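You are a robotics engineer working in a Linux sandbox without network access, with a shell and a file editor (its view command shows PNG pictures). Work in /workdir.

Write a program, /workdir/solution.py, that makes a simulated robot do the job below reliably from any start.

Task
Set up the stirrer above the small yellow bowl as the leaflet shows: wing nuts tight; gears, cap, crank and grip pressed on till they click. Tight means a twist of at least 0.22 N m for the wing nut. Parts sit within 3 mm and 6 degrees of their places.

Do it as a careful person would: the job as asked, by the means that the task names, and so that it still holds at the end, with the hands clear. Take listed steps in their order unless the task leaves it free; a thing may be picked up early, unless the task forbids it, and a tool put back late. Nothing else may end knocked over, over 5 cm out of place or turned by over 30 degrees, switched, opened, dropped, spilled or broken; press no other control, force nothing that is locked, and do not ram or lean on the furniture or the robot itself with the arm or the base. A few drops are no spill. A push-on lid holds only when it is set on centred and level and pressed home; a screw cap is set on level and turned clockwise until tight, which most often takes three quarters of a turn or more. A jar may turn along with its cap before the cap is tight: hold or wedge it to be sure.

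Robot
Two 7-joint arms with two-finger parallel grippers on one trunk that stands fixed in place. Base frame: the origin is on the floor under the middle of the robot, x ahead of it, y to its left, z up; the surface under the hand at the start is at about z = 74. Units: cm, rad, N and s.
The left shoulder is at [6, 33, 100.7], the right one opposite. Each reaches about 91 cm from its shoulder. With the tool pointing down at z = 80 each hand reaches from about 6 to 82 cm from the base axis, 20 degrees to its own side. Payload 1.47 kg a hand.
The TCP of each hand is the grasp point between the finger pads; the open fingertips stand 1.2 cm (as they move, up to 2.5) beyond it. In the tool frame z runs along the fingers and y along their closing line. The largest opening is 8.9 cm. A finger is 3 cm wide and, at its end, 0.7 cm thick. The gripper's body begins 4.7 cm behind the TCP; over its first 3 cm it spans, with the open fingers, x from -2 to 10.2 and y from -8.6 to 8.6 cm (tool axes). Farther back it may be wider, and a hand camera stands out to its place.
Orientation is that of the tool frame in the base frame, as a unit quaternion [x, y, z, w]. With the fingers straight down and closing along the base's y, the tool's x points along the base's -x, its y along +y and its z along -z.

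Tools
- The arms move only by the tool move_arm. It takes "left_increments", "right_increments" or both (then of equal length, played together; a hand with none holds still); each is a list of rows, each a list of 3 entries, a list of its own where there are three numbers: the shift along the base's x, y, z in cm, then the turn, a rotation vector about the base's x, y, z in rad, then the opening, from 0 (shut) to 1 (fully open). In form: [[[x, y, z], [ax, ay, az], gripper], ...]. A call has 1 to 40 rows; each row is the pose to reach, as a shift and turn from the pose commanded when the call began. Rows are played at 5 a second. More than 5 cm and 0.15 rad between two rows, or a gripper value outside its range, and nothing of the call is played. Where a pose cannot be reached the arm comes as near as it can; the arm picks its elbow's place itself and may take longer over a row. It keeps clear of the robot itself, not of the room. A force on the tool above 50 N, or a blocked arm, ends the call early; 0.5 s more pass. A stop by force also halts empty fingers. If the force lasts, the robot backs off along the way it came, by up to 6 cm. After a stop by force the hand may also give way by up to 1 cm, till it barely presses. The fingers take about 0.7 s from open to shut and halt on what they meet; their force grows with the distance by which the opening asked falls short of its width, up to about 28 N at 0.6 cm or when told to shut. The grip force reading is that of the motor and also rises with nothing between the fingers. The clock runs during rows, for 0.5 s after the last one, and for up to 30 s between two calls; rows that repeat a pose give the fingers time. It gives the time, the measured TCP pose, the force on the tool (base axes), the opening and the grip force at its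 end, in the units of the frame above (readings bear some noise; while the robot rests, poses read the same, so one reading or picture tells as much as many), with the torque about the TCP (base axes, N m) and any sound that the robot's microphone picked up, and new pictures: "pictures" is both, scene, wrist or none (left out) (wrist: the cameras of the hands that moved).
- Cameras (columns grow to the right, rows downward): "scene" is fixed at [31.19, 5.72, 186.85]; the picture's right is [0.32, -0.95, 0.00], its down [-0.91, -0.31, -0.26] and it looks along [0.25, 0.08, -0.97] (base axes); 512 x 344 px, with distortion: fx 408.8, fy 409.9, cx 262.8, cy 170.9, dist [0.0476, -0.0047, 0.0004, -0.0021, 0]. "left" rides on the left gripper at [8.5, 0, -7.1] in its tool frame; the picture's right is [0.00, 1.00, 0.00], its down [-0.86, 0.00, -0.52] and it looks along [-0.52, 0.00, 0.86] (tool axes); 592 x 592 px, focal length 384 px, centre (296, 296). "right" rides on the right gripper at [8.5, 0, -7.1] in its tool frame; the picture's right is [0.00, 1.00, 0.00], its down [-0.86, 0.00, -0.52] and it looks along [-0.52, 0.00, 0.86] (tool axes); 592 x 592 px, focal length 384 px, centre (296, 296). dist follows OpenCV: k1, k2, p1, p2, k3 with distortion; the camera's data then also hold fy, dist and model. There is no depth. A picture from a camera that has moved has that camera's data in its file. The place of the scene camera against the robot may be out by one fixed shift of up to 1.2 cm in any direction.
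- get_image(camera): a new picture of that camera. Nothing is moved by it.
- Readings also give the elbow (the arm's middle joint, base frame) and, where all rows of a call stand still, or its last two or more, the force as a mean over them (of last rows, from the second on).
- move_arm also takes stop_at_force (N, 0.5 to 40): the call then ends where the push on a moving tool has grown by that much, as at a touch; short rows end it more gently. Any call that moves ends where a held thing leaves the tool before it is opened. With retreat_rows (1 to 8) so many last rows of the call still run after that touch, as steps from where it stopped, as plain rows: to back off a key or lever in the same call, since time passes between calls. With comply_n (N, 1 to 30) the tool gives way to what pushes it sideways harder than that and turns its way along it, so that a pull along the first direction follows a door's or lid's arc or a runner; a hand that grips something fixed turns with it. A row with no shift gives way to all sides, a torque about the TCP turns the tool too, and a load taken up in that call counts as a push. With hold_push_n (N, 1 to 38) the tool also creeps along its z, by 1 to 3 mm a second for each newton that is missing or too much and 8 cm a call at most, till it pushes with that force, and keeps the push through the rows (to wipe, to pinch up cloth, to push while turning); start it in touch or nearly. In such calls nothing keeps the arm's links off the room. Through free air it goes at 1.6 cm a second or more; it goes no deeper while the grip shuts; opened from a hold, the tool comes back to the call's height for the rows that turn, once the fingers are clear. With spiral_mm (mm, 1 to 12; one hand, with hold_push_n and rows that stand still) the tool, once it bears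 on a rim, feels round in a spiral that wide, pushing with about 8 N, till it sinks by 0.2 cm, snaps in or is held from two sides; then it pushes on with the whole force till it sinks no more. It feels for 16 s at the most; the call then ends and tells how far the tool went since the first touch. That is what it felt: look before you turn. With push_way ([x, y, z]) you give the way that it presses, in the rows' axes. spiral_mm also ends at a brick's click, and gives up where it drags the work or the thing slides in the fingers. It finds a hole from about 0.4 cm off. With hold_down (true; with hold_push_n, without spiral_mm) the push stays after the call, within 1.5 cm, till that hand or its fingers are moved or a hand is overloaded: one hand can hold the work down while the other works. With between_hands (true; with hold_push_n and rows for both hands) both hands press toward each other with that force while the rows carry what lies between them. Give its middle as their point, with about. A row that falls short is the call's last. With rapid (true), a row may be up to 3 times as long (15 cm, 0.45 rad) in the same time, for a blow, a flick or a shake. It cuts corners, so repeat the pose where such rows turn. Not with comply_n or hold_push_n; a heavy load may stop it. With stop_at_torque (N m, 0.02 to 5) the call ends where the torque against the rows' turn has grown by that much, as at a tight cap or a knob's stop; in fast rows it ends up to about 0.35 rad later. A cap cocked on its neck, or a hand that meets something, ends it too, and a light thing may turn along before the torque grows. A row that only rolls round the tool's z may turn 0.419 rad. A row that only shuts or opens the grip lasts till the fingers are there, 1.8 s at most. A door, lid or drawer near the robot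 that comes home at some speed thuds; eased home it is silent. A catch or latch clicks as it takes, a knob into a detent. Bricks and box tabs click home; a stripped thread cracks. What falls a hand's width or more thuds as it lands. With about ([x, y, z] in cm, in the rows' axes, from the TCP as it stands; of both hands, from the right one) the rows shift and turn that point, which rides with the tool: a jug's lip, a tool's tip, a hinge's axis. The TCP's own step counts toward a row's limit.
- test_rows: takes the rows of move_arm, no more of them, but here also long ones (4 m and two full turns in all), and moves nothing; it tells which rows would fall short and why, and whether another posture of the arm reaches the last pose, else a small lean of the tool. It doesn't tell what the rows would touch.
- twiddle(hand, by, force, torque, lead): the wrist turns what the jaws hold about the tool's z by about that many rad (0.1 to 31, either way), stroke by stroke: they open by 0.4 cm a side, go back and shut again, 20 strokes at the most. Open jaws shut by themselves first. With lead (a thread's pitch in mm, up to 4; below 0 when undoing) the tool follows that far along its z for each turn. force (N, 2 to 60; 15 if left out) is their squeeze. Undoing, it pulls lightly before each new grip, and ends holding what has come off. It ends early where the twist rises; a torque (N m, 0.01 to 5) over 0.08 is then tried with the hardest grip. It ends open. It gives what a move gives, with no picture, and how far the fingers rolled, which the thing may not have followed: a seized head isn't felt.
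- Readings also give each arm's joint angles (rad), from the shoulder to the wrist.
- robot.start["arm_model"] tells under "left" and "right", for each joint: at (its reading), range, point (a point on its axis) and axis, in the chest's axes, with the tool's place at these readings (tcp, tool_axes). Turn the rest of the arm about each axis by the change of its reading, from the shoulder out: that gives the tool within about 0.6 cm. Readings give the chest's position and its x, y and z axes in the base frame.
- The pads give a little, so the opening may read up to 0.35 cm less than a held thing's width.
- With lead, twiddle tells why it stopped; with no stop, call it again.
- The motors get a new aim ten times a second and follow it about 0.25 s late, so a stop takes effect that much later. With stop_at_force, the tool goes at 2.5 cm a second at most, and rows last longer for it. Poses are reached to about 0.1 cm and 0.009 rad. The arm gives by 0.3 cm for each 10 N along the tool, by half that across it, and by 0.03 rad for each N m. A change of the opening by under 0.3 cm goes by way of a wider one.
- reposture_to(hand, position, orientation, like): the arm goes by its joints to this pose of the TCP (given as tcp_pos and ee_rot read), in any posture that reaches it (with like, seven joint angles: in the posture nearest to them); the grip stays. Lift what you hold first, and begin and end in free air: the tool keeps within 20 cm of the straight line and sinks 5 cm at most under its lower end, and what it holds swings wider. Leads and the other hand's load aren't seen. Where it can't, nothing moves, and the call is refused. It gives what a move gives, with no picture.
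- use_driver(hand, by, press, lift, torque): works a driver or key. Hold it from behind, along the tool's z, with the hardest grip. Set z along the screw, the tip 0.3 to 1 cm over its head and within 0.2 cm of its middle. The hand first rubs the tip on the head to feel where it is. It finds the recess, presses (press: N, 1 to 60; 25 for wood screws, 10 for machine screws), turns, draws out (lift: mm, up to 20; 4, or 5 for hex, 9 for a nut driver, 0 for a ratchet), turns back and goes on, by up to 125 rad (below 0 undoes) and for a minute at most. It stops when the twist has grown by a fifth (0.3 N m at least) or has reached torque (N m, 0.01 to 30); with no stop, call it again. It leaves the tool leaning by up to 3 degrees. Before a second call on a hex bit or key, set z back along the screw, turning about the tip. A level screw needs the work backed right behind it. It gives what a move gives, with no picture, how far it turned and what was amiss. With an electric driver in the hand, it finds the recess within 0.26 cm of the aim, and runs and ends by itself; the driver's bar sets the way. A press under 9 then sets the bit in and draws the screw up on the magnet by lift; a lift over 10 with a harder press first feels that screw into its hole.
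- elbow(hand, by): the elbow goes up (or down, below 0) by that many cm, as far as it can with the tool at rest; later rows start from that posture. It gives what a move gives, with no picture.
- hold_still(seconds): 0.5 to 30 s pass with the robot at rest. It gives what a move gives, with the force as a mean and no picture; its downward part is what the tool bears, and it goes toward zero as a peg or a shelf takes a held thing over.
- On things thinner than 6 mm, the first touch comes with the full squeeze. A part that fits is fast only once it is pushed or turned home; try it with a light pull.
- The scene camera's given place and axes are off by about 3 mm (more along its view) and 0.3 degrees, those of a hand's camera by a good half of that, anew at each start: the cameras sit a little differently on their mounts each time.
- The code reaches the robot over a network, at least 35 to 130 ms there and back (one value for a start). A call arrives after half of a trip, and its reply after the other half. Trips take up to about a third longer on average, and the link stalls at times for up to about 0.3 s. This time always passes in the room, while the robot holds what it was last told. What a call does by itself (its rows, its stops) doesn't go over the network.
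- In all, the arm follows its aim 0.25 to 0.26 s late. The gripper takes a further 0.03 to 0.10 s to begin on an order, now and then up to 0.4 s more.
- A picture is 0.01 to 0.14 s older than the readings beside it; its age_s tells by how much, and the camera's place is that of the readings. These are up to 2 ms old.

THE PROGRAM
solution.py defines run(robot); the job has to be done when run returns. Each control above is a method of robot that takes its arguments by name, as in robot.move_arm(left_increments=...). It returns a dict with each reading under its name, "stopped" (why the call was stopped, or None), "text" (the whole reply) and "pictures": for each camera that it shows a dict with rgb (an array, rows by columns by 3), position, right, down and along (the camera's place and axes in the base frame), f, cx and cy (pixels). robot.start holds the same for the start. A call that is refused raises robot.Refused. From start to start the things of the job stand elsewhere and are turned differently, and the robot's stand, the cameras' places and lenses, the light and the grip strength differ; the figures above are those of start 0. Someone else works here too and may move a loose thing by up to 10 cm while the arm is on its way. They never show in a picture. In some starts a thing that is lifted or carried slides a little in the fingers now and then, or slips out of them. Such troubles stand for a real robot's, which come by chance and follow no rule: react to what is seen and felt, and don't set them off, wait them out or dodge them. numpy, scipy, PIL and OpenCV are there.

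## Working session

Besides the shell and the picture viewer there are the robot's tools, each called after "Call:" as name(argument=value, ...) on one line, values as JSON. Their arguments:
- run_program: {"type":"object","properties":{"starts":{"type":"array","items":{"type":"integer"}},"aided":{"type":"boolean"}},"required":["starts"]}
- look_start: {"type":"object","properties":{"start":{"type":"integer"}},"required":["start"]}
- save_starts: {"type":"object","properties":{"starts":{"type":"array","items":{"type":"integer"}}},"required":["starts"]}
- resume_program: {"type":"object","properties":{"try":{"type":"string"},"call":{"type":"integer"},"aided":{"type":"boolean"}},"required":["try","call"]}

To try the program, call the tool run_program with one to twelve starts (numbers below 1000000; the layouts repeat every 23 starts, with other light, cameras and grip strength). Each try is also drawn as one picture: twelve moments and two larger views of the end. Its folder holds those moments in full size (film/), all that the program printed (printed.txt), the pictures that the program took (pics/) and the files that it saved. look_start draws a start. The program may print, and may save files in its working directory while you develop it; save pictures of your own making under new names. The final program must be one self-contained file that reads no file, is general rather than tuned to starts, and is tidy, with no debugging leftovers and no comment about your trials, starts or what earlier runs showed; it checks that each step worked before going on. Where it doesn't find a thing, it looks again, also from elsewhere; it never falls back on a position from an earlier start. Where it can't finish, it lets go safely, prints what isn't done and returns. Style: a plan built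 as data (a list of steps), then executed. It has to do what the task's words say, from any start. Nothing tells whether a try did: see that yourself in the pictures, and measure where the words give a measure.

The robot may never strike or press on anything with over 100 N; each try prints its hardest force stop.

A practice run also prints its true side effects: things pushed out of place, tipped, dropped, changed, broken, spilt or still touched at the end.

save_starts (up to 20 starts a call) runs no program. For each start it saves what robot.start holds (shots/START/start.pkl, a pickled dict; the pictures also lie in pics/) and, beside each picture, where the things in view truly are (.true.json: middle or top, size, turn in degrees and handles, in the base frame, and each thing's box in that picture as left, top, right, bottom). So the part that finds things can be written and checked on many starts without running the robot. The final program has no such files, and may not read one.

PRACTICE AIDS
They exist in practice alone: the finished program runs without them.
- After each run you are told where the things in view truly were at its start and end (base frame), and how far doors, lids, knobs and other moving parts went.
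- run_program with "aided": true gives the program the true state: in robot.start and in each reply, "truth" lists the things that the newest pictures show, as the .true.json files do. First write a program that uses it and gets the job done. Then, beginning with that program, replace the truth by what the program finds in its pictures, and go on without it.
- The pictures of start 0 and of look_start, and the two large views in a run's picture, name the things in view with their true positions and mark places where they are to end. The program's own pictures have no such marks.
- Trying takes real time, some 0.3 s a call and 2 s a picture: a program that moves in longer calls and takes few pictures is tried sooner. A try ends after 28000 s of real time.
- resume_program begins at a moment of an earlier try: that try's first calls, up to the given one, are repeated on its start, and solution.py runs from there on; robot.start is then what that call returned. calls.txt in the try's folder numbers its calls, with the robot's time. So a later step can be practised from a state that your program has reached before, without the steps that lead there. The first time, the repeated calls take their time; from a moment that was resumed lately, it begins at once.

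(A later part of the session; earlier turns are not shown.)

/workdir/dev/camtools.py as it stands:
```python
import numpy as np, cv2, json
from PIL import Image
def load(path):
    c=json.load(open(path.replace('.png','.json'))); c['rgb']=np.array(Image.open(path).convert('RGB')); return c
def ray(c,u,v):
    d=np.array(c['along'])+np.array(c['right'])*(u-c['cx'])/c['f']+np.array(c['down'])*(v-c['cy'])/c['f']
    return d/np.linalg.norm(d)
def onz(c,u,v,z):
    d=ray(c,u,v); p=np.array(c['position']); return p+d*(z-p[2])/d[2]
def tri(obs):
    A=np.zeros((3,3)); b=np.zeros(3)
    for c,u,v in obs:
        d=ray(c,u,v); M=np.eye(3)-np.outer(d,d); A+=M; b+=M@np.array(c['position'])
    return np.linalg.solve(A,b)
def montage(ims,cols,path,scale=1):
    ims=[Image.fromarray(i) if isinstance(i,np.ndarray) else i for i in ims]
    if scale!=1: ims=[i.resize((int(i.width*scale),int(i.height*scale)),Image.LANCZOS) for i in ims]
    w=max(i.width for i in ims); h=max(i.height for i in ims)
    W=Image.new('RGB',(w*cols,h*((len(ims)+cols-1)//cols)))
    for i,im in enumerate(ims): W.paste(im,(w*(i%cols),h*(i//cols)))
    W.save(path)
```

View /workdir/runs/036_start406/film.png

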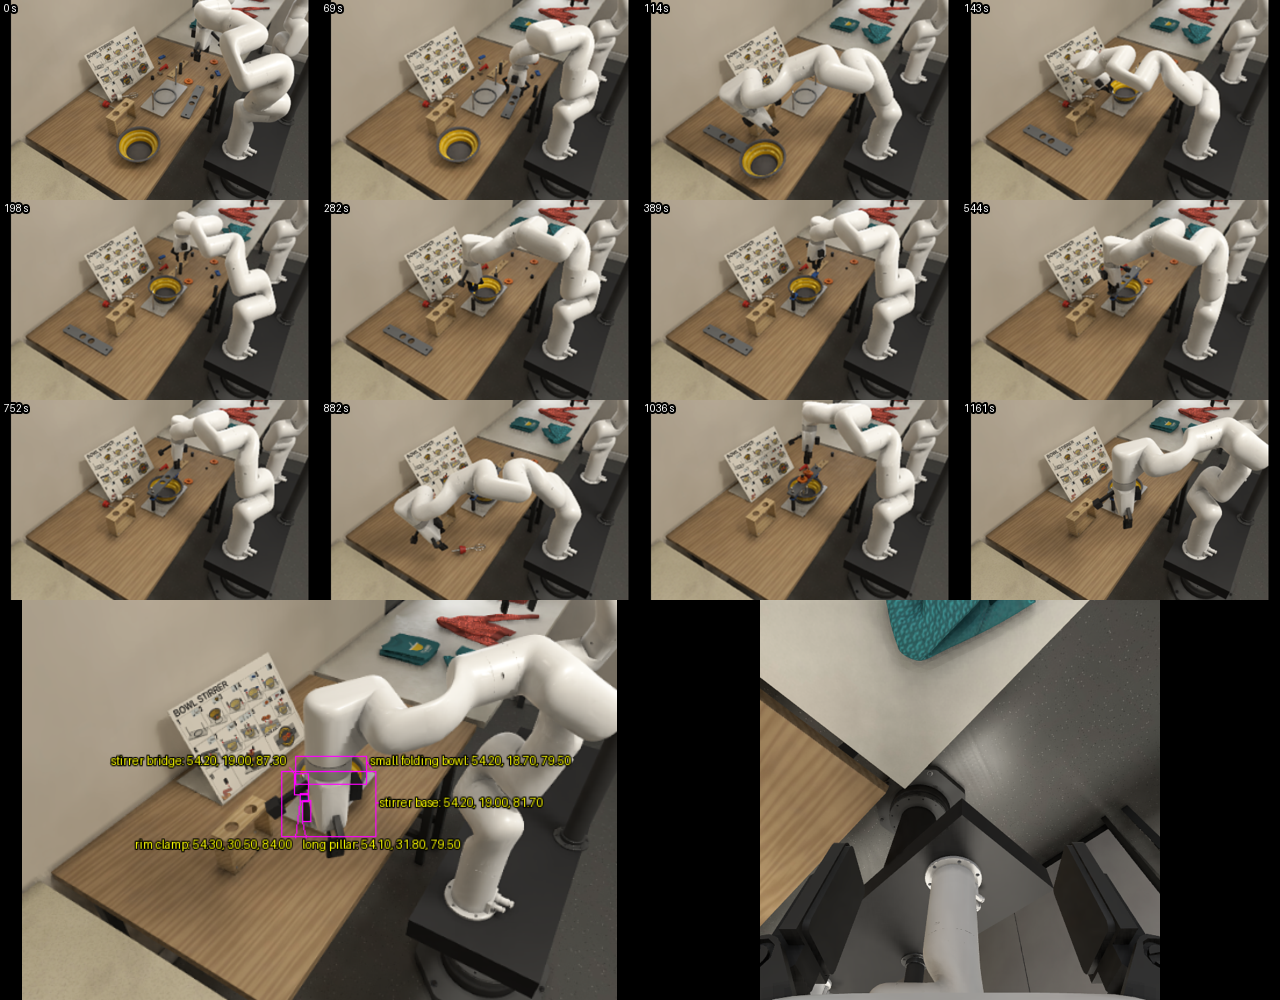

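View /workdir/pics/a.png

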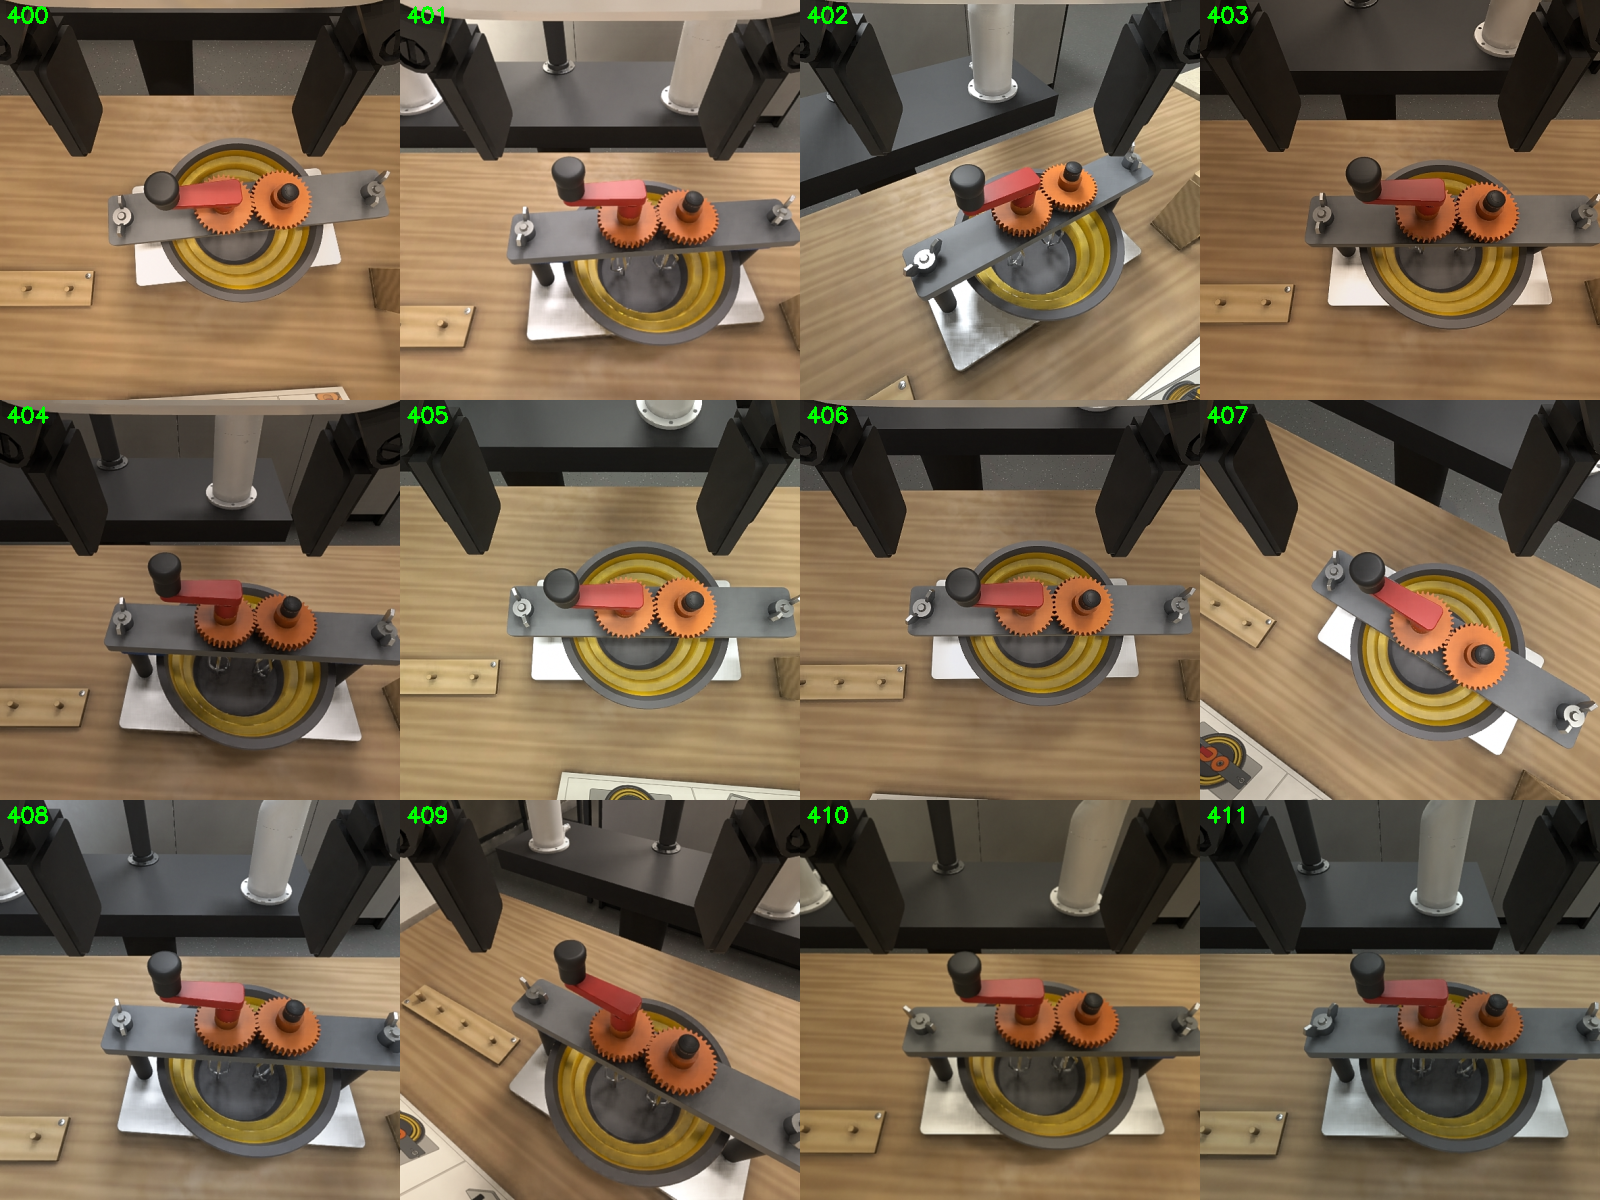

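```bash
cd /workdir; cat runs/036_start406/printed.txt | head; sed -n 1,140p runs/036_start406/calls.txt | cut -c1-200; ls runs/035_start340 | head -20
```

```text
bowl: the bowl is not where it was
cap: the red beater stood aslant
crank: the red beater stood aslant
the stirrer is set up
1 0.8 s move_arm
2 2.0 s move_arm
3 5.8 s reposture_to
4 7.6 s reposture_to
5 7.7 s get_image
6 10.0 s reposture_to
7 10.1 s get_image
8 12.6 s reposture_to
9 12.6 s get_image
10 15.0 s reposture_to
11 15.1 s get_image
12 18.6 s reposture_to
13 18.7 s get_image
14 20.9 s reposture_to
15 23.4 s reposture_to
16 23.4 s get_image
17 26.1 s reposture_to
18 26.2 s get_image
19 27.6 s reposture_to
20 27.7 s get_image
21 30.4 s reposture_to
22 30.4 s get_image
23 63.9 s reposture_to
24 67.2 s reposture_to
25 67.2 s get_image
26 69.3 s move_arm
27 70.3 s move_arm
28 73.0 s move_arm
29 74.7 s move_arm
30 74.7 s get_image
31 76.1 s move_arm
32 79.1 s move_arm
33 83.9 s move_arm
34 88.6 s move_arm
35 90.6 s move_arm
36 90.7 s get_image
37 92.0 s move_arm
38 94.3 s move_arm
39 95.3 s move_arm
40 96.7 s move_arm
41 97.8 s move_arm
42 103.2 s move_arm
43 104.8 s reposture_to
44 104.9 s get_image
45 106.9 s reposture_to
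46 107.0 s get_image
47 113.5 s reposture_to
48 113.5 s get_image
49 118.2 s reposture_to
50 118.2 s get_image
51 119.5 s move_arm
52 120.5 s move_arm
53 123.1 s move_arm
54 124.1 s move_arm
55 124.1 s get_image
56 125.5 s move_arm
57 127.9 s move_arm
58 131.7 s move_arm
59 133.5 s move_arm
60 133.5 s get_image
61 134.9 s move_arm
62 136.6 s move_arm
63 138.6 s move_arm
64 140.4 s move_arm
65 141.4 s move_arm
66 143.3 s move_arm
67 144.4 s move_arm
68 145.5 s move_arm
69 146.5 s move_arm
70 148.3 s move_arm
71 149.3 s move_arm
72 151.1 s move_arm
73 152.1 s move_arm
74 153.7 s move_arm
75 154.9 s move_arm
76 156.8 s move_arm
77 157.7 s move_arm
78 159.6 s move_arm
79 160.7 s move_arm
80 162.4 s move_arm
81 163.6 s move_arm
82 165.2 s move_arm
83 166.2 s move_arm
84 168.1 s move_arm
85 169.1 s move_arm
86 170.9 s move_arm
87 171.9 s move_arm
88 173.8 s move_arm
89 174.7 s move_arm
90 176.7 s move_arm
91 177.6 s move_arm
92 179.5 s move_arm
93 180.4 s move_arm
94 182.2 s move_arm
95 183.2 s move_arm
96 185.1 s move_arm
97 186.0 s move_arm
98 187.8 s move_arm
99 189.2 s move_arm
100 190.6 s move_arm
101 191.7 s move_arm
102 191.8 s get_image
103 193.8 s move_arm
104 195.6 s reposture_to
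105 196.6 s move_arm
106 196.7 s get_image
107 198.0 s move_arm
108 199.0 s move_arm
109 201.6 s move_arm
110 202.7 s move_arm
111 202.8 s get_image
112 204.3 s move_arm
113 205.8 s move_arm
114 210.1 s move_arm
115 210.2 s get_image
116 211.3 s move_arm
117 213.1 s move_arm
118 215.1 s move_arm
119 217.1 s move_arm
120 223.1 s move_arm
121 224.2 s move_arm
122 225.6 s move_arm
123 227.4 s move_arm
124 227.5 s get_image
125 229.6 s reposture_to
126 229.7 s get_image
127 230.9 s move_arm
128 231.9 s move_arm
129 234.5 s move_arm
130 235.7 s move_arm
131 235.7 s get_image
132 237.0 s move_arm
133 240.4 s move_arm
134 240.4 s get_image
135 241.6 s move_arm
136 243.4 s move_arm
137 245.2 s move_arm
138 247.2 s move_arm
139 252.2 s move_arm
140 253.2 s move_arm
calls.txt
cp00.pkl
cp01.pkl
cp02.pkl
cp03.pkl
cp04.pkl
cp05.pkl
cp06.pkl
cp07.pkl
cp08.pkl
cp09.pkl
cp10.pkl
cp11.pkl
cp12.pkl
cp13.pkl
cp14.pkl
cp15.pkl
cp16.pkl
film
film.png
```

```bash
cd /workdir; ls dev; cat dev/x_trace.py dev/x_1.py; cat dev/base.py | head -80; cat dev/t_det3.py; cat dev/lg.sh
```

```text
all.py
base.py
build.sh
camtools.py
col.py
cp.py
crop.py
ed.py
final.py
kin.py
lg.sh
lib0.py
lib1.py
load.py
m1.py
m10.py
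m11.py
m12.py
m1b.py
m2.py
m3.py
m4.py
m5.py
m6.py
m7.py
m8.py
m9.py
map.py
ortho.py
pos.pkl
rests.py
show.py
solution_033.py
solution_036.py
sum.sh
t_anchor.py
t_bias.py
t_bowl.py
t_brute.py
t_cast.py
t_crank.py
t_det.py
t_det2.py
t_det3.py
t_drops.py
t_grp.py
t_held.py
t_lean.py
t_lean2.py
t_lean3.py
t_lift.py
t_loc.py
t_mc.py
t_pin.py
t_pin2.py
t_plan.py
t_rests.py
t_slide.py
t_tab.py
tl.sh
truth.py
unused.py
v1.py
v2.py
v3.py
v4.py
v_det.py
v_last.py
v_map.py
v_multi.py
v_views.py
v_wood.py
x_1.py
x_cock.py
x_force.py
x_pre1.py
x_probe.py
x_survey.py
x_trace.py
import pickle,time,re,traceback,os
LOG=open('log.txt','w',buffering=1); SHOTS=[]; STATE={'clock':0,'step':'','calls':0}
ALL={s.name:s for s in (BASE,RACK,STRIP,LEAFLET,BOWL,BRIDGE,POST)+LOOSE}
def f(v,n=2): return '['+' '.join(f'{x:.{n}f}' for x in np.ravel(v))+']'
def dd(a,b):
    d=difference(a,b); return f(d[:3])+f(np.degrees(d[3:]),1)
def log(*a): print(f"{STATE['clock']:5.0f}",*a,file=LOG)
class Counted:
    def __init__(s,r): s._r=r; s.start=r.start; s.Refused=r.Refused
    def __getattr__(s,n):
        def call(**k):
            STATE['calls']+=1; return getattr(s._r,n)(**k)
        return call
_note=Arm.note
def note(self,reply):
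    _note(self,reply); STATE['clock']=reply['clock']
    STATE.setdefault('keys',set(reply)); new=set(reply)-STATE['keys']
    STATE["keys"]|=new
    extra=[l for l in reply['text'].split('\n') if not re.match(r'(clock|left_|right_|chest|stops so far|stopped in|\w+ joints allow)',l) and l.strip()]
    st=re.sub(r'; the commanded.*|\(\w+ hand\)|stopped in ','',reply['stopped'] or '').replace('the force on the tool changed by as much as was asked','force')
    if reply['stopped'] and 'raw' not in STATE: STATE['raw']=1; log('RAW',reply['stopped'])
    if extra or st: log('      ~',st,'|',' / '.join(extra)[:200])
Arm.note=note
TRUE={}
def tell(reply):
    now={}
    for t in reply.get('truth') or []:
        if t['name'] in ('stirrer base','small folding bowl','stirrer bridge') or t['centre'][2]>76.5 and 'pillar' not in t['name']:
            key=(t['name'],tuple(t['centre']),t['yaw'],t['tilt'])
            if key not in TRUE: TRUE[key]=1; log('      T',t['name'],t['centre'],t['yaw'],t['tilt'])
_pic=Arm.picture
def pic(self):
    r=self.robot.get_image(camera=self.name); tell(r); return View(r['pictures'][self.name],self)
Arm.picture=pic
_vi=View.__init__
def vi(self,picture,arm):
    _vi(self,picture,arm); self.raw=picture
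View.__init__=vi
def trace(self,tag,thing=None,view=None,before=None,pick=None,direct=None):
    route=pick
    if thing is None: return tag and log(tag)
    if tag in('survey','search'):
        k=STATE[tag]=STATE.get(tag,0)+1
        pickle.dump([dict(v.raw,hand=v.arm.name,tag='s',width=v.width,offset=v.arm.camera_offset) for v in thing],open('views.pkl' if tag=='survey' and k==1 else f'{tag}{k}.pkl','wb'))
        pickle.dump({a.name:a.camera_offset for a in self.arms},open('offsets.pkl','wb'))
        return log(tag,len(self.things),[dd(a.camera_error,np.eye(4)) for a in self.arms] if tag=='survey' else '')
    arm=self.active; s=f'{tag} {thing.shape.name}'
    if route: s+=f' {route.arm.name} direct={direct} hold {thing.shape.holds.index(route.hold)} cost {route.cost:.2f} steep {steepness(route.reach.pose):.2f} open {route.reach.opening:.1f} at {f(thing.pose[:3,3],1)}'
    if before is not None: s+=' d'+dd(thing.pose,before)
    if view:
        v=view; O=[t for t in self.things if np.linalg.norm(t.pose-thing.pose)>0 and not(t.shape in(thing.shape,) or t.shape.tips is thing.shape)]
        s+=f' edge {edge_match([thing],[v],O):.2f}'+(f' col {colour_match(thing,v):.2f}' if thing.shape.colour else '')
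        if not hasattr(v,'number'):
            v.number=STATE['n']=STATE.get('n',0)+1; cv2.imwrite(f'v{v.number:03d}.png',v.rgb.astype(np.uint8)[...,::-1])
        s+=f' #{v.number}'
        name=thing.shape.name if thing.shape.name!='tips' else 'tips '+[n for n,x in ALL.items() if x.tips is thing.shape][0]
        SHOTS.append(dict(tag=tag,step=STATE['step'],n=v.number,shape=name,pose=thing.pose,before=before,cam={k:x for k,x in v.raw.items() if k!='rgb'},hand=v.arm.name,err=v.arm.camera_error,width=v.width,tool=arm.pose,tint=v.arm.tint,things=[(t.shape.name,t.pose) for t in self.things]))
        pickle.dump(SHOTS,open('shots.pkl','wb'))
    elif not route: s+=f' w {arm.width:.2f} F{f(arm.force,1)} T{f(arm.torque)} j7 {arm.joints[6]:.2f}'
    log('  ',s)
Room.trace=trace
class Saver(pickle.Pickler):
    def persistent_id(s,o):
        if isinstance(o,Counted): return ('robot',)
        if isinstance(o,list) and o and isinstance(o[0],Step): return ('plan',)
        if isinstance(o,Shape): return ('shape',o.name)
        if isinstance(o,type) and o.__name__ in('Worker','Arm','Chain','Thing'): return ('class',o.__name__)
def checkpoint(w,k):
    with open(f'cp{k:02d}.pkl','wb') as o: Saver(o).dump((w,STATE['calls']))
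    log(f'== cp{k:02d} call',STATE['calls'],STATE['step'])
def restore(path,robot):
    class Loader(pickle.Unpickler):
        def persistent_load(s,p): return robot if p[0]=='robot' else make_plan() if p[0]=='plan' else ALL[p[1]] if p[0]=='shape' else globals()[p[1]]
    w,STATE['calls']=Loader(open(path,'rb')).load()
    for a in w.arms:
        a.chain.roll_sense=np.sign(a.chain.axes[6]@a.chain.tool[:3,2]); a.opening=a.width; a.__dict__.setdefault('shunned',[])
    w.__dict__.setdefault('plan',make_plan()); w.__dict__.setdefault('cleared',[]); w.feet=[Thing(POST, shift(*arm.chain.points[0][:2], TABLE)) for arm in w.arms]
    return w
Arm.trace=lambda self,d: log('        aim',f(d[:3]),f(np.degrees(d[3:]),1))

_print=print
def print(*a,**k):
    if 'not done' in str(a[0]) or 'set up' in str(a[0]) or len(a)>1: _print(*a,**k)
def layout(robot):
    P={i:pickle.load(open(f'/workdir/dev/pos.pkl','rb'))[i] for i in range(23)}
    return min(P,key=lambda i:np.linalg.norm(np.subtract(P[i],robot.start['left_tcp_pos']+robot.start['right_tcp_pos'])))
_run,_perform=run,Worker.perform
def perform(w,step):
    k=w.plan.index(step); STATE['step']=step.name; checkpoint(w,k)
    return k<LAST and _perform(w,step)
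Worker.perform=perform
def run(robot):
    robot=Counted(robot)
    try:
        if not RESUME: return _run(robot)
        w=restore(f'/workdir/runs/{RESUME[0]}/cp{RESUME[1]:02d}.pkl',robot); pickle.dump({a.name:a.camera_offset for a in w.arms},open('offsets.pkl','wb'))
        w.plan[:]=make_plan()
        if 'PRE' in globals(): PRE(w)
        while (step:=w.next_step()):
            if not w.perform(step): print('not done',step.name); break
        w.withdraw()
    except Exception as e:
        log('!!',traceback.format_exc()[-900:]); _print('CRASH',repr(e))
import sys,pickle,glob,types
sys.path.insert(0,'/workdir/dev')
for f in sorted(glob.glob('/workdir/src/*.py')): exec(compile(open(f).read(),f,'exec'))
from camtools import montage
np.set_printoptions(precision=3,suppress=True,linewidth=160)
class FA(types.SimpleNamespace): __hash__=object.__hash__; __eq__=object.__eq__
def fake_arm(name="left"): return FA(name=name,width=8.88,camera_error=np.eye(4),tint=(0.2,-0.33),camera_offset=np.zeros(3))
def draw(view,things,scale=3,crop=None,others=()):
    im=cv2.resize(view.rgb.astype(np.uint8),None,fx=scale,fy=scale,interpolation=cv2.INTER_CUBIC)
    allp=[]
    for t in things:
        p,n=outline(t,view,others); uv=(view.project(p)+.5)*scale-.5; allp.append(uv)
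        for u,v in uv: cv2.circle(im,(int(round(u)),int(round(v))),0 if scale<3 else 1,(0,255,0),-1)
    if crop:
        a=np.vstack(allp); c=((a.min(0)+a.max(0))/2).astype(int) if len(a) else np.array([296*scale]*2)
        im=cv2.copyMakeBorder(im,crop,crop,crop,crop,0)[c[1]+crop//2:c[1]+crop+crop//2,c[0]+crop//2:c[0]+crop+crop//2]
    return im[::-1,::-1]
def numfit(make,p0,sig,views,arm,cal=True,reaches=(6,6,4,4,3,3,2,2,2,1.5,1.5)):
    """make(p)->things; numeric fit of params and camera."""
    p=np.array(p0,float); sig=np.array(sig,float); n=len(p)
    for reach in reaches:
        T=make(p); Ts=[make(p+1e-2*np.eye(n)[i]) for i in range(n)]
        H=np.diag(np.r_[1/sig**2,[1/.17**2]*3,[1/.003**2]*3]) ; g=np.zeros(n+6)
        ce=difference(arm.camera_error,np.eye(4)); g[:n]=-(p-p0)/sig**2; g[n:]=-np.diag(H)[n:]*ce
        if not cal: H[n:,n:]+=np.eye(6)*1e14
        tot=[]
        for v in views:
            for k,t in enumerate(T):
                O=T+getattr(v,'others',[]); P,N=outline(t,v,O)
                if len(P)<6: continue
                off,w,_,Jc=edge_equations(P,N,v,reach)
                V=apply(t.pose,np.vstack([s.src for s in t.shape.solids]+t.shape.rims)); uv=v.project(V)
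                own=np.concatenate([[i]*len(s) for i,s in enumerate([s.src for s in t.shape.solids]+t.shape.rims)])
                d,idx=cKDTree(V).query(P,k=2); wt=d[:,::-1]/(d.sum(1,keepdims=True)+1e-9)
                J=np.zeros((len(P),n))
                for i in range(n):
                    t2=Ts[i][k]; dv=(v.project(apply(t2.pose,np.vstack([s.src for s in t2.shape.solids]+t2.shape.rims)))-uv)/1e-2
                    J[:,i]=((dv[idx]*wt[...,None]).sum(1)*N).sum(1)
                J=np.c_[J,Jc]; H+=J.T@(J*w[:,None]); g+=J.T@(w*off); tot.append(np.c_[off,w])
        d=np.linalg.solve(H,g); p+=d[:n]; arm.camera_error=moved(arm.camera_error,d[n:])
    tot=np.vstack(tot); print('rms',np.sqrt((tot[:,0]**2*tot[:,1]).sum()/tot[:,1].sum()),'w',tot[:,1].mean(),'cam',difference(arm.camera_error,np.eye(4))*[1,1,1,57.3,57.3,57.3])
    return p,np.sqrt(np.diag(np.linalg.inv(H)))[:n]
_oi=Solid.__init__
def _ni(self,*g):
    _oi(self,*g); self.src=np.vstack(g)
Solid.__init__=_ni
import os,json,re
@functools.lru_cache(None)
def offsets(path):
    d=os.path.dirname(path)
    if os.path.exists(d+'/offsets.pkl'): return pickle.load(open(d+'/offsets.pkl','rb'))
    st=pickle.load(open('/workdir/shots/%s/start.pkl'%d.split('start')[1],'rb'))
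    return {n:Arm(types.SimpleNamespace(start=st),n).camera_offset for n in('left','right')}
def load_views(path):
    arms={}
    out=[]
    for p in pickle.load(open(path,'rb')):
        a=arms.setdefault(p['hand'],fake_arm(p['hand'])); a.camera_offset=p['offset'] if 'offset' in p else offsets(path)[p['hand']]; a.width=p.get('width',8.88)
        v=View(p,a); v.tag=p['tag']; out.append(v)
    return out,arms
def ortho(view,z,x0,x1,y0,y1,s=8,grid=None):
    Xg,Yg=np.meshgrid(np.arange(x1,x0,-1/s),np.arange(y1,y0,-1/s),indexing='ij')
    im=view.sample(view.rgb,view.project(np.stack([Xg,Yg,np.full_like(Xg,z)],-1))).clip(0,255).astype(np.uint8)
    if grid:
        for x in range(int(np.ceil(x0/grid))*grid,int(x1)+1,grid):
            r=int((x1-x)*s); cv2.line(im,(0,r),(8,r),(0,255,0)); cv2.putText(im,str(x),(10,r+4),0,.4,(0,255,0))
        for y in range(int(np.ceil(y0/grid))*grid,int(y1)+1,grid):
            c=int((y1-y)*s); cv2.line(im,(c,0),(c,8),(0,255,0)); cv2.putText(im,str(y),(c-8,20),0,.4,(0,255,0))
    return im
def survey(i): return load_views(sorted(glob.glob(f'/workdir/runs/0??_start{i}/views.pkl'))[0])
SH={s.name:s for s in (BASE,RACK,STRIP,LEAFLET,BOWL,BRIDGE)+LOOSE}
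SH.update({'tips '+n:s.tips for n,s in SH.items() if s.tips}); Arm.trace=Room.trace=lambda *a,**k:None
def shots(run):
    S=pickle.load(open(f'/workdir/runs/{run}/shots.pkl','rb')); arms={}; V={}
    for s in S:
        a=arms.setdefault(s['hand'],fake_arm(s['hand'])); a.width=s['width']; a.camera_error=s['err']; a.tint=s['tint']; a.camera_offset=offsets(f'/workdir/runs/{run}/x')[s['hand']]
        if s['n'] not in V: V[s['n']]=View(dict(s['cam'],rgb=cv2.imread(f'/workdir/runs/{run}/v{s["n"]:03d}.png')[...,::-1]),a)
        s['view']=V[s['n']]; s['thing']=Thing(SH[s['shape']],s['pose'])
    return S,arms
"""t_det3.py run... : the survey of some runs again, against the truth of their layouts"""
exec(open('/workdir/dev/t_det.py').read().split("if __name__")[0].replace("def fake","def fake"))
class FA(types.SimpleNamespace): __hash__=object.__hash__; __eq__=object.__eq__
_fa=fake_arm
def fake_arm(name='left'): return FA(**vars(_fa(name)))
Room.trace=lambda *a,**k:None
for r in sys.argv[1:]:
    i=int(r.split('start')[1])%23; V,A=load_views(f'/workdir/runs/{r}/views.pkl'); V=[v for v in V if v.tag=='s']; t0=time.time()
    w=detect(i,V,A); T=w.things
    s=f'{r[4:]} L{i} n={len(T)} '+' '.join(f'{x:.2f}' for a in w.arms for x in a.tint)+' '+' '.join(f'{t.shape.name[:2]}{100*t.merit:.0f}' for t in T if t.shape in LOOSE and t.merit<.5)
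    for g in truth(i):
        if g['name'] not in NM: continue
        c=[centre(t)-g['centre'] for t in T if t.shape is NM[g['name']]]
        e=min(c,key=np.linalg.norm) if c else np.ones(3)*99
        if np.linalg.norm(e)>.3: s+=f' !{g["name"]}{e.round(1)}'
    print(s,flush=True)
#!/bin/bash
# lg.sh run from to [grep -v pattern]
awk -v a=$2 -v b=$3 '$1>=a && $1<=b' /workdir/runs/$1/log.txt | grep -vE "${4:-^$}" | grep -vE '~ row [0-9]+ : force \| $' | sed -E 's/ +/ /g; s/-0\.0+([] ])/0\1/g; s/([[ ])0\.0+([] ])/\10\2/g; s/([[ ])0\.0+([] ])/\10\2/g; s/([[ -])0\.([0-9])/\1.\2/g; s/the readings are.*//; s/stopped \(.*//; s/direct=//; s/ j7.*//; s/^ //' | { [ -n "$TQ" ] && cat || sed -E 's/ T\[[^]]*\]//'; } | cut -c1-130
```

```bash
cd /workdir; sed -n 1,330p src/30_sight.py
```

```text
# ---------------------------------------------------------------- sight

def edge_field(rgb):
    """The directions of a picture's edges, as vectors at twice their angle; a clear edge has length 1."""
    logs = np.log(rgb + 20)
    gx, gy = (cv2.Sobel(logs, -1, *order) / 8 for order in ((1, 0), (0, 1)))
    tensor = np.dstack([(gx * gx - gy * gy).sum(-1), 2 * (gx * gy).sum(-1)])
    return tensor / (np.linalg.norm(tensor, axis=-1, keepdims=True) + 0.008)


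class View:
    """One picture of a hand's camera."""

    def __init__(self, picture, arm):
        self.arm, self.width = arm, round(arm.width, 1)
        self.rgb = np.asarray(picture["rgb"], np.float32)
        self.focal, self.middle = picture["f"], np.array([picture["cx"], picture["cy"]]) - 0.5
        axes = Rotation.from_matrix(np.array([picture[k] for k in ("right", "down", "along")]).T)
        self.given = frame(picture["position"] - arm.camera_offset, axes.as_matrix())
        self.tool = self.given @ inverse(MOUNT)

    @property
    def pose(self):
        return self.given @ self.arm.camera_error

    def project(self, points):
        local = apply(inverse(self.pose), points)
        return local[..., :2] / np.maximum(local[..., 2:], 0.5) * self.focal + self.middle

    def on_level(self, pixels, height):
        """Where the rays through some pixels meet a level plane."""
        flat = (np.asarray(pixels, float) - self.middle) / self.focal
        rays = np.concatenate([flat, np.ones_like(flat[..., :1])], -1) @ self.pose[:3, :3].T
        return self.pose[:3, 3] + rays * (height - self.pose[2, 3]) / np.minimum(rays[..., 2:], -1e-3)

    def sample(self, image, pixels):
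        pixels = np.asarray(pixels, np.float32)
        return cv2.remap(image, pixels[..., 0], pixels[..., 1], cv2.INTER_LINEAR, borderMode=cv2.BORDER_REPLICATE)

    def hulls(self, pose, solids):
        return [cv2.convexHull((16 * self.project(apply(pose, solid.points))).astype(np.int32)) for solid in solids]

    def cover(self, pose, solids, grow=0):
        """The pixels that some solids cover."""
        mask = np.zeros(self.rgb.shape[:2], np.uint8)
        for hull in self.hulls(pose, solids):
            cv2.fillConvexPoly(mask, hull, 1, shift=4)
        return cv2.dilate(mask, np.ones((2 * grow + 1,) * 2, np.uint8))

    def unblocked(self):
        """The pixels that the hand leaves free."""
        mask = 1 - self.cover(self.tool, finger_solids(self.width), 5)
        mask[-22:] = 0
        return mask

    def tones(self):
        """The logarithms of red against green, of blue against green, and of green."""
        logs = np.log(cv2.GaussianBlur(self.rgb, (0, 0), 0.7) + 4)
        return np.dstack([logs[..., 0] - logs[..., 1], logs[..., 2] - logs[..., 1], logs[..., 1]])

    def colours(self):
        """Masks of the colours, judged against the table's wood."""
        wood = (np.abs(self.tones[..., :2] - self.arm.tint) < (0.12, 0.15)).all(-1) & (self.tones[..., 2] > 3.8)
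        red, blue, light = np.moveaxis(self.tones, -1, 0)
        tint = np.median(self.tones[wood, :2], 0) if wood.mean() > 0.15 else self.arm.tint
        red, blue = red - tint[0], blue - tint[1]
        light = light - (np.median(light[wood]) if wood.mean() > 0.03 else np.log(self.rgb.mean()))
        masks = {"black": (red < 0.02) & (red > -0.3) & ((light < -0.3) & (blue > 0.15) | (light < -0.75)),
                 "grey": (red < -0.07) & (red > -0.3) & (blue > 0.11) & (light > -0.6),
                 "white": (red < -0.05) & (red > -0.3) & (blue > 0.07) & (light > -0.25),
                 "blue": (red < -0.3) & (blue > 0.45),
                 "orange": (red > 0.2) & (blue < -0.07) & (light > -1.2) & (blue < 0.3 - 0.6 * red),
                 "red": (red > 0.36) & (blue > -0.15),
                 "wood": (np.abs(red) < 0.1) & (np.abs(blue) < 0.11) & (light > -0.6)}
        return {name: mask.astype(np.uint8) & self.unblocked for name, mask in masks.items()}

    def glitter(self):
        """How strong the fine contrast is, as on thin bright metal, from 0 to 1."""
        light = np.log(self.rgb.mean(-1) + 20)
        detail = np.abs(cv2.GaussianBlur(light, (0, 0), 0.8) - cv2.medianBlur(cv2.medianBlur(light, 5), 5))
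        return np.clip(cv2.GaussianBlur(detail, (0, 0), 2) / 0.08, 0, 1) * self.unblocked

    def edges(self):
        return cv2.GaussianBlur(edge_field(self.rgb) * self.unblocked[..., None], (0, 0), 1.5)

    def shows(self, points, others=(), margin=0.12):
        """Which points lie in the picture and behind neither the fingers nor other things."""
        pixels = self.project(points)
        seen = ((pixels > 6) & (pixels < np.array(self.rgb.shape[1::-1]) - 7)).all(-1)
        blockers = [Thing(Shape("fingers", finger_solids(self.width)), self.tool)]
        if len(others) and seen.any():
            eye, middle = self.pose[:3, 3], points.mean(0)
            aside = np.linalg.norm(np.cross([other.heart - eye for other in others], unit(middle - eye)), axis=1)
            aside -= np.linalg.norm(points - middle, axis=1).max() + margin
            blockers += [other for other, distance in zip(others, aside) if distance < other.shape.radius]
        for blocker in blockers:
            back, shape = inverse(blocker.pose), blocker.shape
            eye, local = apply(back, self.pose[:3, 3]), apply(back, points)
            hidden = np.any([solid.hides(eye, local, margin) for solid in shape.solids + shape.wires], axis=0)
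            seen &= ~hidden if shape.mouth is None else ~hidden | shape.through_mouth(eye, local)
        return seen


def outline(thing, view, others=()):
    """Points along the visible edges of a thing, and the outward directions there in the picture."""
    eye = apply(inverse(thing.pose), view.pose[:3, 3])
    loops = [(solid.points, solid) for solid in thing.shape.solids]
    loops += [(rim, None) for rim in thing.shape.rims if unit(eye - rim[0])[2] * (1 if rim[0, 2] else -1) > 0.25]
    points, normals = [], []
    for loop, own in loops:
        pixels = view.project(apply(thing.pose, loop))
        order = cv2.convexHull(pixels.astype(np.float32), returnPoints=False).ravel()
        order = np.r_[order, order[0]]
        sides = np.diff(pixels[order], axis=0)
        ends = np.r_[0, np.cumsum(np.linalg.norm(sides, axis=1) + 1e-9)]
        along = np.arange(0.5, ends[-1], max(2.5, ends[-1] / 150))
        side = np.searchsorted(ends, along) - 1
        share = ((along - ends[side]) / np.diff(ends)[side])[:, None]
        local = loop[order[side]] * (1 - share) + loop[order[side + 1]] * share
        free = np.ones(len(local), bool)
        if thing.shape.mouth is not None and not own:
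            free = thing.shape.through_mouth(eye, local)
        else:
            for solid in thing.shape.solids + thing.shape.wires:
                if solid is not own:
                    free &= ~solid.hides(eye, local, 0.02 if own else -0.03)
        points.append(local[free])
        normals.append((sides[side, ::-1] * (1, -1) / np.diff(ends)[side, None])[free])
    points, normals = apply(thing.pose, np.vstack(points)), np.vstack(normals)
    seen = view.shows(points, [other for other in others if other is not thing])
    return points[seen], normals[seen]


def edge_offsets(view, pixels, normals, reach):
    """How far along each normal the clearest edge lies, and how clear it is (0 to 1)."""
    steps = np.arange(-reach - 1, reach + 1.01, 0.5)
    line = pixels[:, None] + normals[:, None] * steps[:, None]
    across = normals[:, None, ::-1] * (0.8, -0.8)
    profile = sum(view.sample(view.rgb, line + k * across) for k in (-1, 0, 1)) / 3
    level = (profile[:, 2:] + profile[:, :-2]).mean(-1) / 2
    strength = np.linalg.norm(profile[:, 2:] - profile[:, :-2], axis=-1) / np.sqrt(level.mean(1, keepdims=True) + 20)
    peaks = (strength[:, 1:-1] >= strength[:, 2:]) & (strength[:, 1:-1] >= strength[:, :-2])
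    liking = peaks * strength[:, 1:-1] / (1 + (steps[2:-2] / reach) ** 2)
    rows, best = np.arange(len(pixels)), liking.argmax(1) + 1
    low, top, high = (strength[rows, best + k] for k in (-1, 0, 1))
    offsets = steps[best + 1] + 0.25 * np.clip((high - low) / (2 * top - low - high + 1e-6), -1, 1)
    return offsets, np.clip(top - 0.4, 0, 1.5) / 1.5 * peaks[rows, best - 1]


def finger_outline(view):
    """Points along the straight edges of the wide open fingers, and their normals in the picture."""
    points, normals = [], []
    for edge, side in itertools.product(FINGER_EDGES, (1, -1)):
        ends = apply(view.tool, edge * (1, side, 1))
        line = np.linspace(*ends, 3 + int(2 * np.linalg.norm(edge[1] - edge[0])))
        points.append(line)
        normals += [unit(np.diff(view.project(ends), axis=0)[0])[::-1] * (1, -1)] * len(line)
    return np.vstack(points), np.array(normals)


def edge_equations(points, normals, view, reach):
    """How far edges are missed, the weights of that, and its slopes by a point's place and the camera's pose."""
    if len(points) < 6:
        return np.zeros(0), np.zeros(0), np.zeros((0, 3)), np.zeros((0, 6))
    offsets, clarity = edge_offsets(view, view.project(points), normals, reach)
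    local = apply(inverse(view.pose), points)
    slope = np.c_[normals, -(normals * local[:, :2]).sum(1) / local[:, 2]] * view.focal / local[:, 2:]
    weights = clarity / (1 + (offsets / (0.4 * reach)) ** 2) ** 2
    return offsets, weights, slope @ view.pose[:3, :3].T, -np.c_[slope, np.cross(local, slope)]


def stiffness(spreads, axes=np.eye(3), lever=np.zeros(3)):
    """The weight of a prior on a pose, from its spreads (cm and rad) along and about axes through a point."""
    local = np.kron(np.eye(2), axes.T) @ np.block([[np.eye(3), np.cross(lever, np.eye(3))], [np.zeros((3, 3)), np.eye(3)]])
    return local.T @ np.diag(1 / np.square(spreads)) @ local


FLAT = stiffness((3, 3, 0.01, 0.002, 0.002, 0.5))
PROPPED = stiffness((3, 3, 0.5, 0.15, 0.15, 0.5))
DRAPED = stiffness((3, 3, 0.05, 0.05, 0.05, 0.5))
SURE = 0.42             # a match that leaves no doubt
CAMERA = stiffness((0.15, 0.15, 0.15, 0.003, 0.003, 0.003))


def fit(things, views, others=(), reaches=(5, 4, 3, 2, 2), priors=None, arms=()):
    """Moves things, and the cameras of the given arms on their mounts, till the edges in the views agree."""
    priors = [FLAT] * len(things) if priors is None else priors
    origins = [thing.pose for thing in things]
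    size = 6 * (len(things) + len(arms))
    for reach in reaches:
        matrix, vector = np.zeros((size, size)), np.zeros(size)
        drifts = [difference(thing.pose, origin) for thing, origin in zip(things, origins)]
        drifts += [difference(arm.camera_error, np.eye(4)) for arm in arms]
        for k, (prior, drift) in enumerate(zip(priors + [CAMERA] * len(arms), drifts)):
            matrix[6 * k:6 * k + 6, 6 * k:6 * k + 6], vector[6 * k:6 * k + 6] = prior, -prior @ drift
        for view in views:
            mount = 6 * (len(things) + arms.index(view.arm)) + np.arange(6) if view.arm in arms else None
            terms = []
            for k, thing in enumerate(things):
                points, normals = outline(thing, view, others)
                offsets, weights, by_place, by_camera = edge_equations(points, normals, view, reach)
                slopes = np.c_[by_place, np.cross(points[:len(offsets)] - thing.pose[:3, 3], by_place)]
                terms.append((6 * k + np.arange(6), slopes, offsets, weights) if mount is None else
                             (np.r_[6 * k + np.arange(6), mount], np.c_[slopes, by_camera], offsets, weights))
            if mount is not None and view.width > FULL_WIDTH - 0.1:
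                offsets, weights, _, by_camera = edge_equations(*finger_outline(view), view, reach)
                terms.append((mount, by_camera, offsets, 0.5 * weights))
            for columns, slopes, offsets, weights in terms:
                matrix[np.ix_(columns, columns)] += slopes.T @ (slopes * weights[:, None])
                vector[columns] += slopes.T @ (weights * offsets)
        steps = np.linalg.solve(matrix, vector).reshape(-1, 6)
        for thing, step in zip(things, steps):
            thing.pose = moved(thing.pose, step)
        for arm, step in zip(arms, steps[len(things):]):
            arm.camera_error = moved(arm.camera_error, step)


def edge_match(things, views, others=()):
    """The share of the outlines of some things that the views bear out."""
    weights = np.concatenate([[]] + [edge_equations(*outline(thing, view, others), view, 3)[1]
                                     for thing in things for view in views])
    return weights.sum() / (len(weights) + 10)


def moves_about(point, ways, *amounts):
    """All moves made up of some amounts along some ways; a way is a shift and a turn about the point."""
    steps = np.array(list(itertools.product(*amounts))) @ np.array(ways)
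    moves = np.tile(np.eye(4), (len(steps), 1, 1))
    moves[:, :3, :3] = Rotation.from_rotvec(steps[:, 3:]).as_matrix()
    moves[:, :3, 3] = steps[:, :3] + point - moves[:, :3, :3] @ point
    return moves


def edge_scores(thing, view, others, moves):
    """How much of a thing's outline lies along a view's edges after each of some small moves, and its pixels then."""
    points, normals = outline(thing, view, others)
    pixels = view.project(points @ np.swapaxes(moves[:, :3, :3], 1, 2) + moves[:, None, :3, 3])
    if not len(points):
        return np.zeros(len(moves)), pixels
    doubled = np.c_[normals[:, 0] ** 2 - normals[:, 1] ** 2, 2 * normals.prod(1)]
    return (view.sample(view.edges, pixels) * doubled).sum((1, 2)), pixels


def silhouette(thing, view):
    """A window of the picture round a thing's coloured pieces, and the pixels in it that they cover."""
    hulls = view.hulls(thing.pose, thing.shape.solids[:thing.shape.painted])
    pixels, size = np.vstack(hulls)[:, 0] // 16, np.array(view.unblocked.shape[::-1])
    low = np.clip(pixels.min(0) - 8, 0, size - 1)
    high = np.clip(pixels.max(0) + 9, low + 1, size)
    window = np.s_[low[1]:high[1], low[0]:high[0]]
    inside = np.zeros((high - low)[::-1], np.uint8)
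    for hull in hulls:
        cv2.fillConvexPoly(inside, (hull - 16 * low).astype(np.int32), 1, shift=4)
    return window, inside & view.unblocked[window]


def colour_match(thing, view):
    """How well a thing's silhouette and its colour's patch cover each other."""
    window, inside = silhouette(thing, view)
    patch = view.colours[thing.shape.colour][window] & cv2.dilate(inside, np.ones((11, 11), np.uint8))
    return np.count_nonzero(inside & patch) / (np.count_nonzero(inside | patch) + 5)


def likeness(thing, view):
    """A coarse match: the colour, and for a beater the glitter of its wires."""
    merit = colour_match(thing, view)
    if thing.shape.colour and thing.shape.wires:
        line = np.outer(np.r_[-10.5:-2:0.4, 2:4.5:0.4], Z)
        merit *= 0.5 + 0.6 * view.sample(view.glitter, view.project(apply(thing.pose, line))[None]).mean()
    return merit


def settle(thing, views):
    """Shifts and tips a thing that may lie propped up for as long as its coarse match grows."""
    best = sum(likeness(thing, view) for view in views)
    across = np.cross(Z, thing.pose[:3, 2] + 0.1 * thing.pose[:3, 0])
    ways = np.vstack([np.eye(6)[:3], np.r_[0, 0, 0, 0.15 * Z], np.r_[0, 0, 0, 0.15 * unit(across)]])
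    for size in (0.6, 0.6, 0.3, 0.3, 0.15):
        for way, sign in itertools.product(ways if len(views) > 1 else ways[[0, 1, 3]], (1, -1)):
            trial = Thing(thing.shape, moved(thing.pose, sign * size * way))
            merit = sum(likeness(trial, view) for view in views)
            if merit > best + 0.002 and apply(trial.pose, thing.shape.points)[:, 2].min() > TABLE - 0.3:
                best, thing.pose = merit, trial.pose


def showing(thing, views, others=()):
    """The views in which the middle of a thing is not hidden."""
    others = [other for other in others if other is not thing]
    return [view for view in views if view.shows(thing.heart[None], others)[0]]


def match(thing, views, others=()):
    """How sure it is that a thing is where it is thought to be, from 0 to 1."""
    edges = edge_match([thing], views, others)
    if not thing.shape.colour:
        return edges
    patches = sorted(colour_match(thing, view) for view in views)
    trust = 0.25 if thing.shape is NUT else 0.5     # bright metal mirrors what is round it
    return edges ** (1 - trust) * np.mean(patches[len(patches) // 3:]) ** trust if patches else 0.0


def resting(shape, rest, yaw, xy=(0, 0), level=TABLE):
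    """The pose of a thing that lies in one of its ways, with its middle over a point."""
    pose = turn(Z * yaw) @ turn(Y * rest[0]) @ turn(X * rest[1])
    pose[:2, 3] = xy - apply(pose, shape.heart)[:2]
    pose[2, 3] = level - apply(pose, shape.points)[:, 2].min()
    return pose


def find_large(shape, views, middle, span, others=(), yaws=None):
    """Finds a large thing within a span about a point by the level edges on its first solid."""
    scale, top = 3, shape.solids[0].points[:, 2].max()
    half = int(np.abs(shape.solids[0].points[:, :2]).max() * 1.45 * scale)
    xs, ys = (c + np.arange(-s * scale - half, s * scale + half + 1) / scale for c, s in zip(middle, span))
    grid = np.stack([*np.meshgrid(xs, ys), np.full((len(ys), len(xs)), TABLE + top)], -1)
    edges, count = 0, 0.5
    for view in views:
        pixels = view.project(grid)
        free = np.pad(view.unblocked[2:-2, 2:-2], 2)
        for other in others:
            free &= 1 - view.cover(other.pose, other.shape.solids + other.shape.wires, 3)
        seen = view.sample(free, pixels)[..., None]
        edges = edges + seen * edge_field(view.sample(cv2.GaussianBlur(view.rgb, (0, 0), 1), pixels))
        count = count + seen
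    edges = cv2.GaussianBlur((edges / count).astype(np.float32), (0, 0), 0.8)
```

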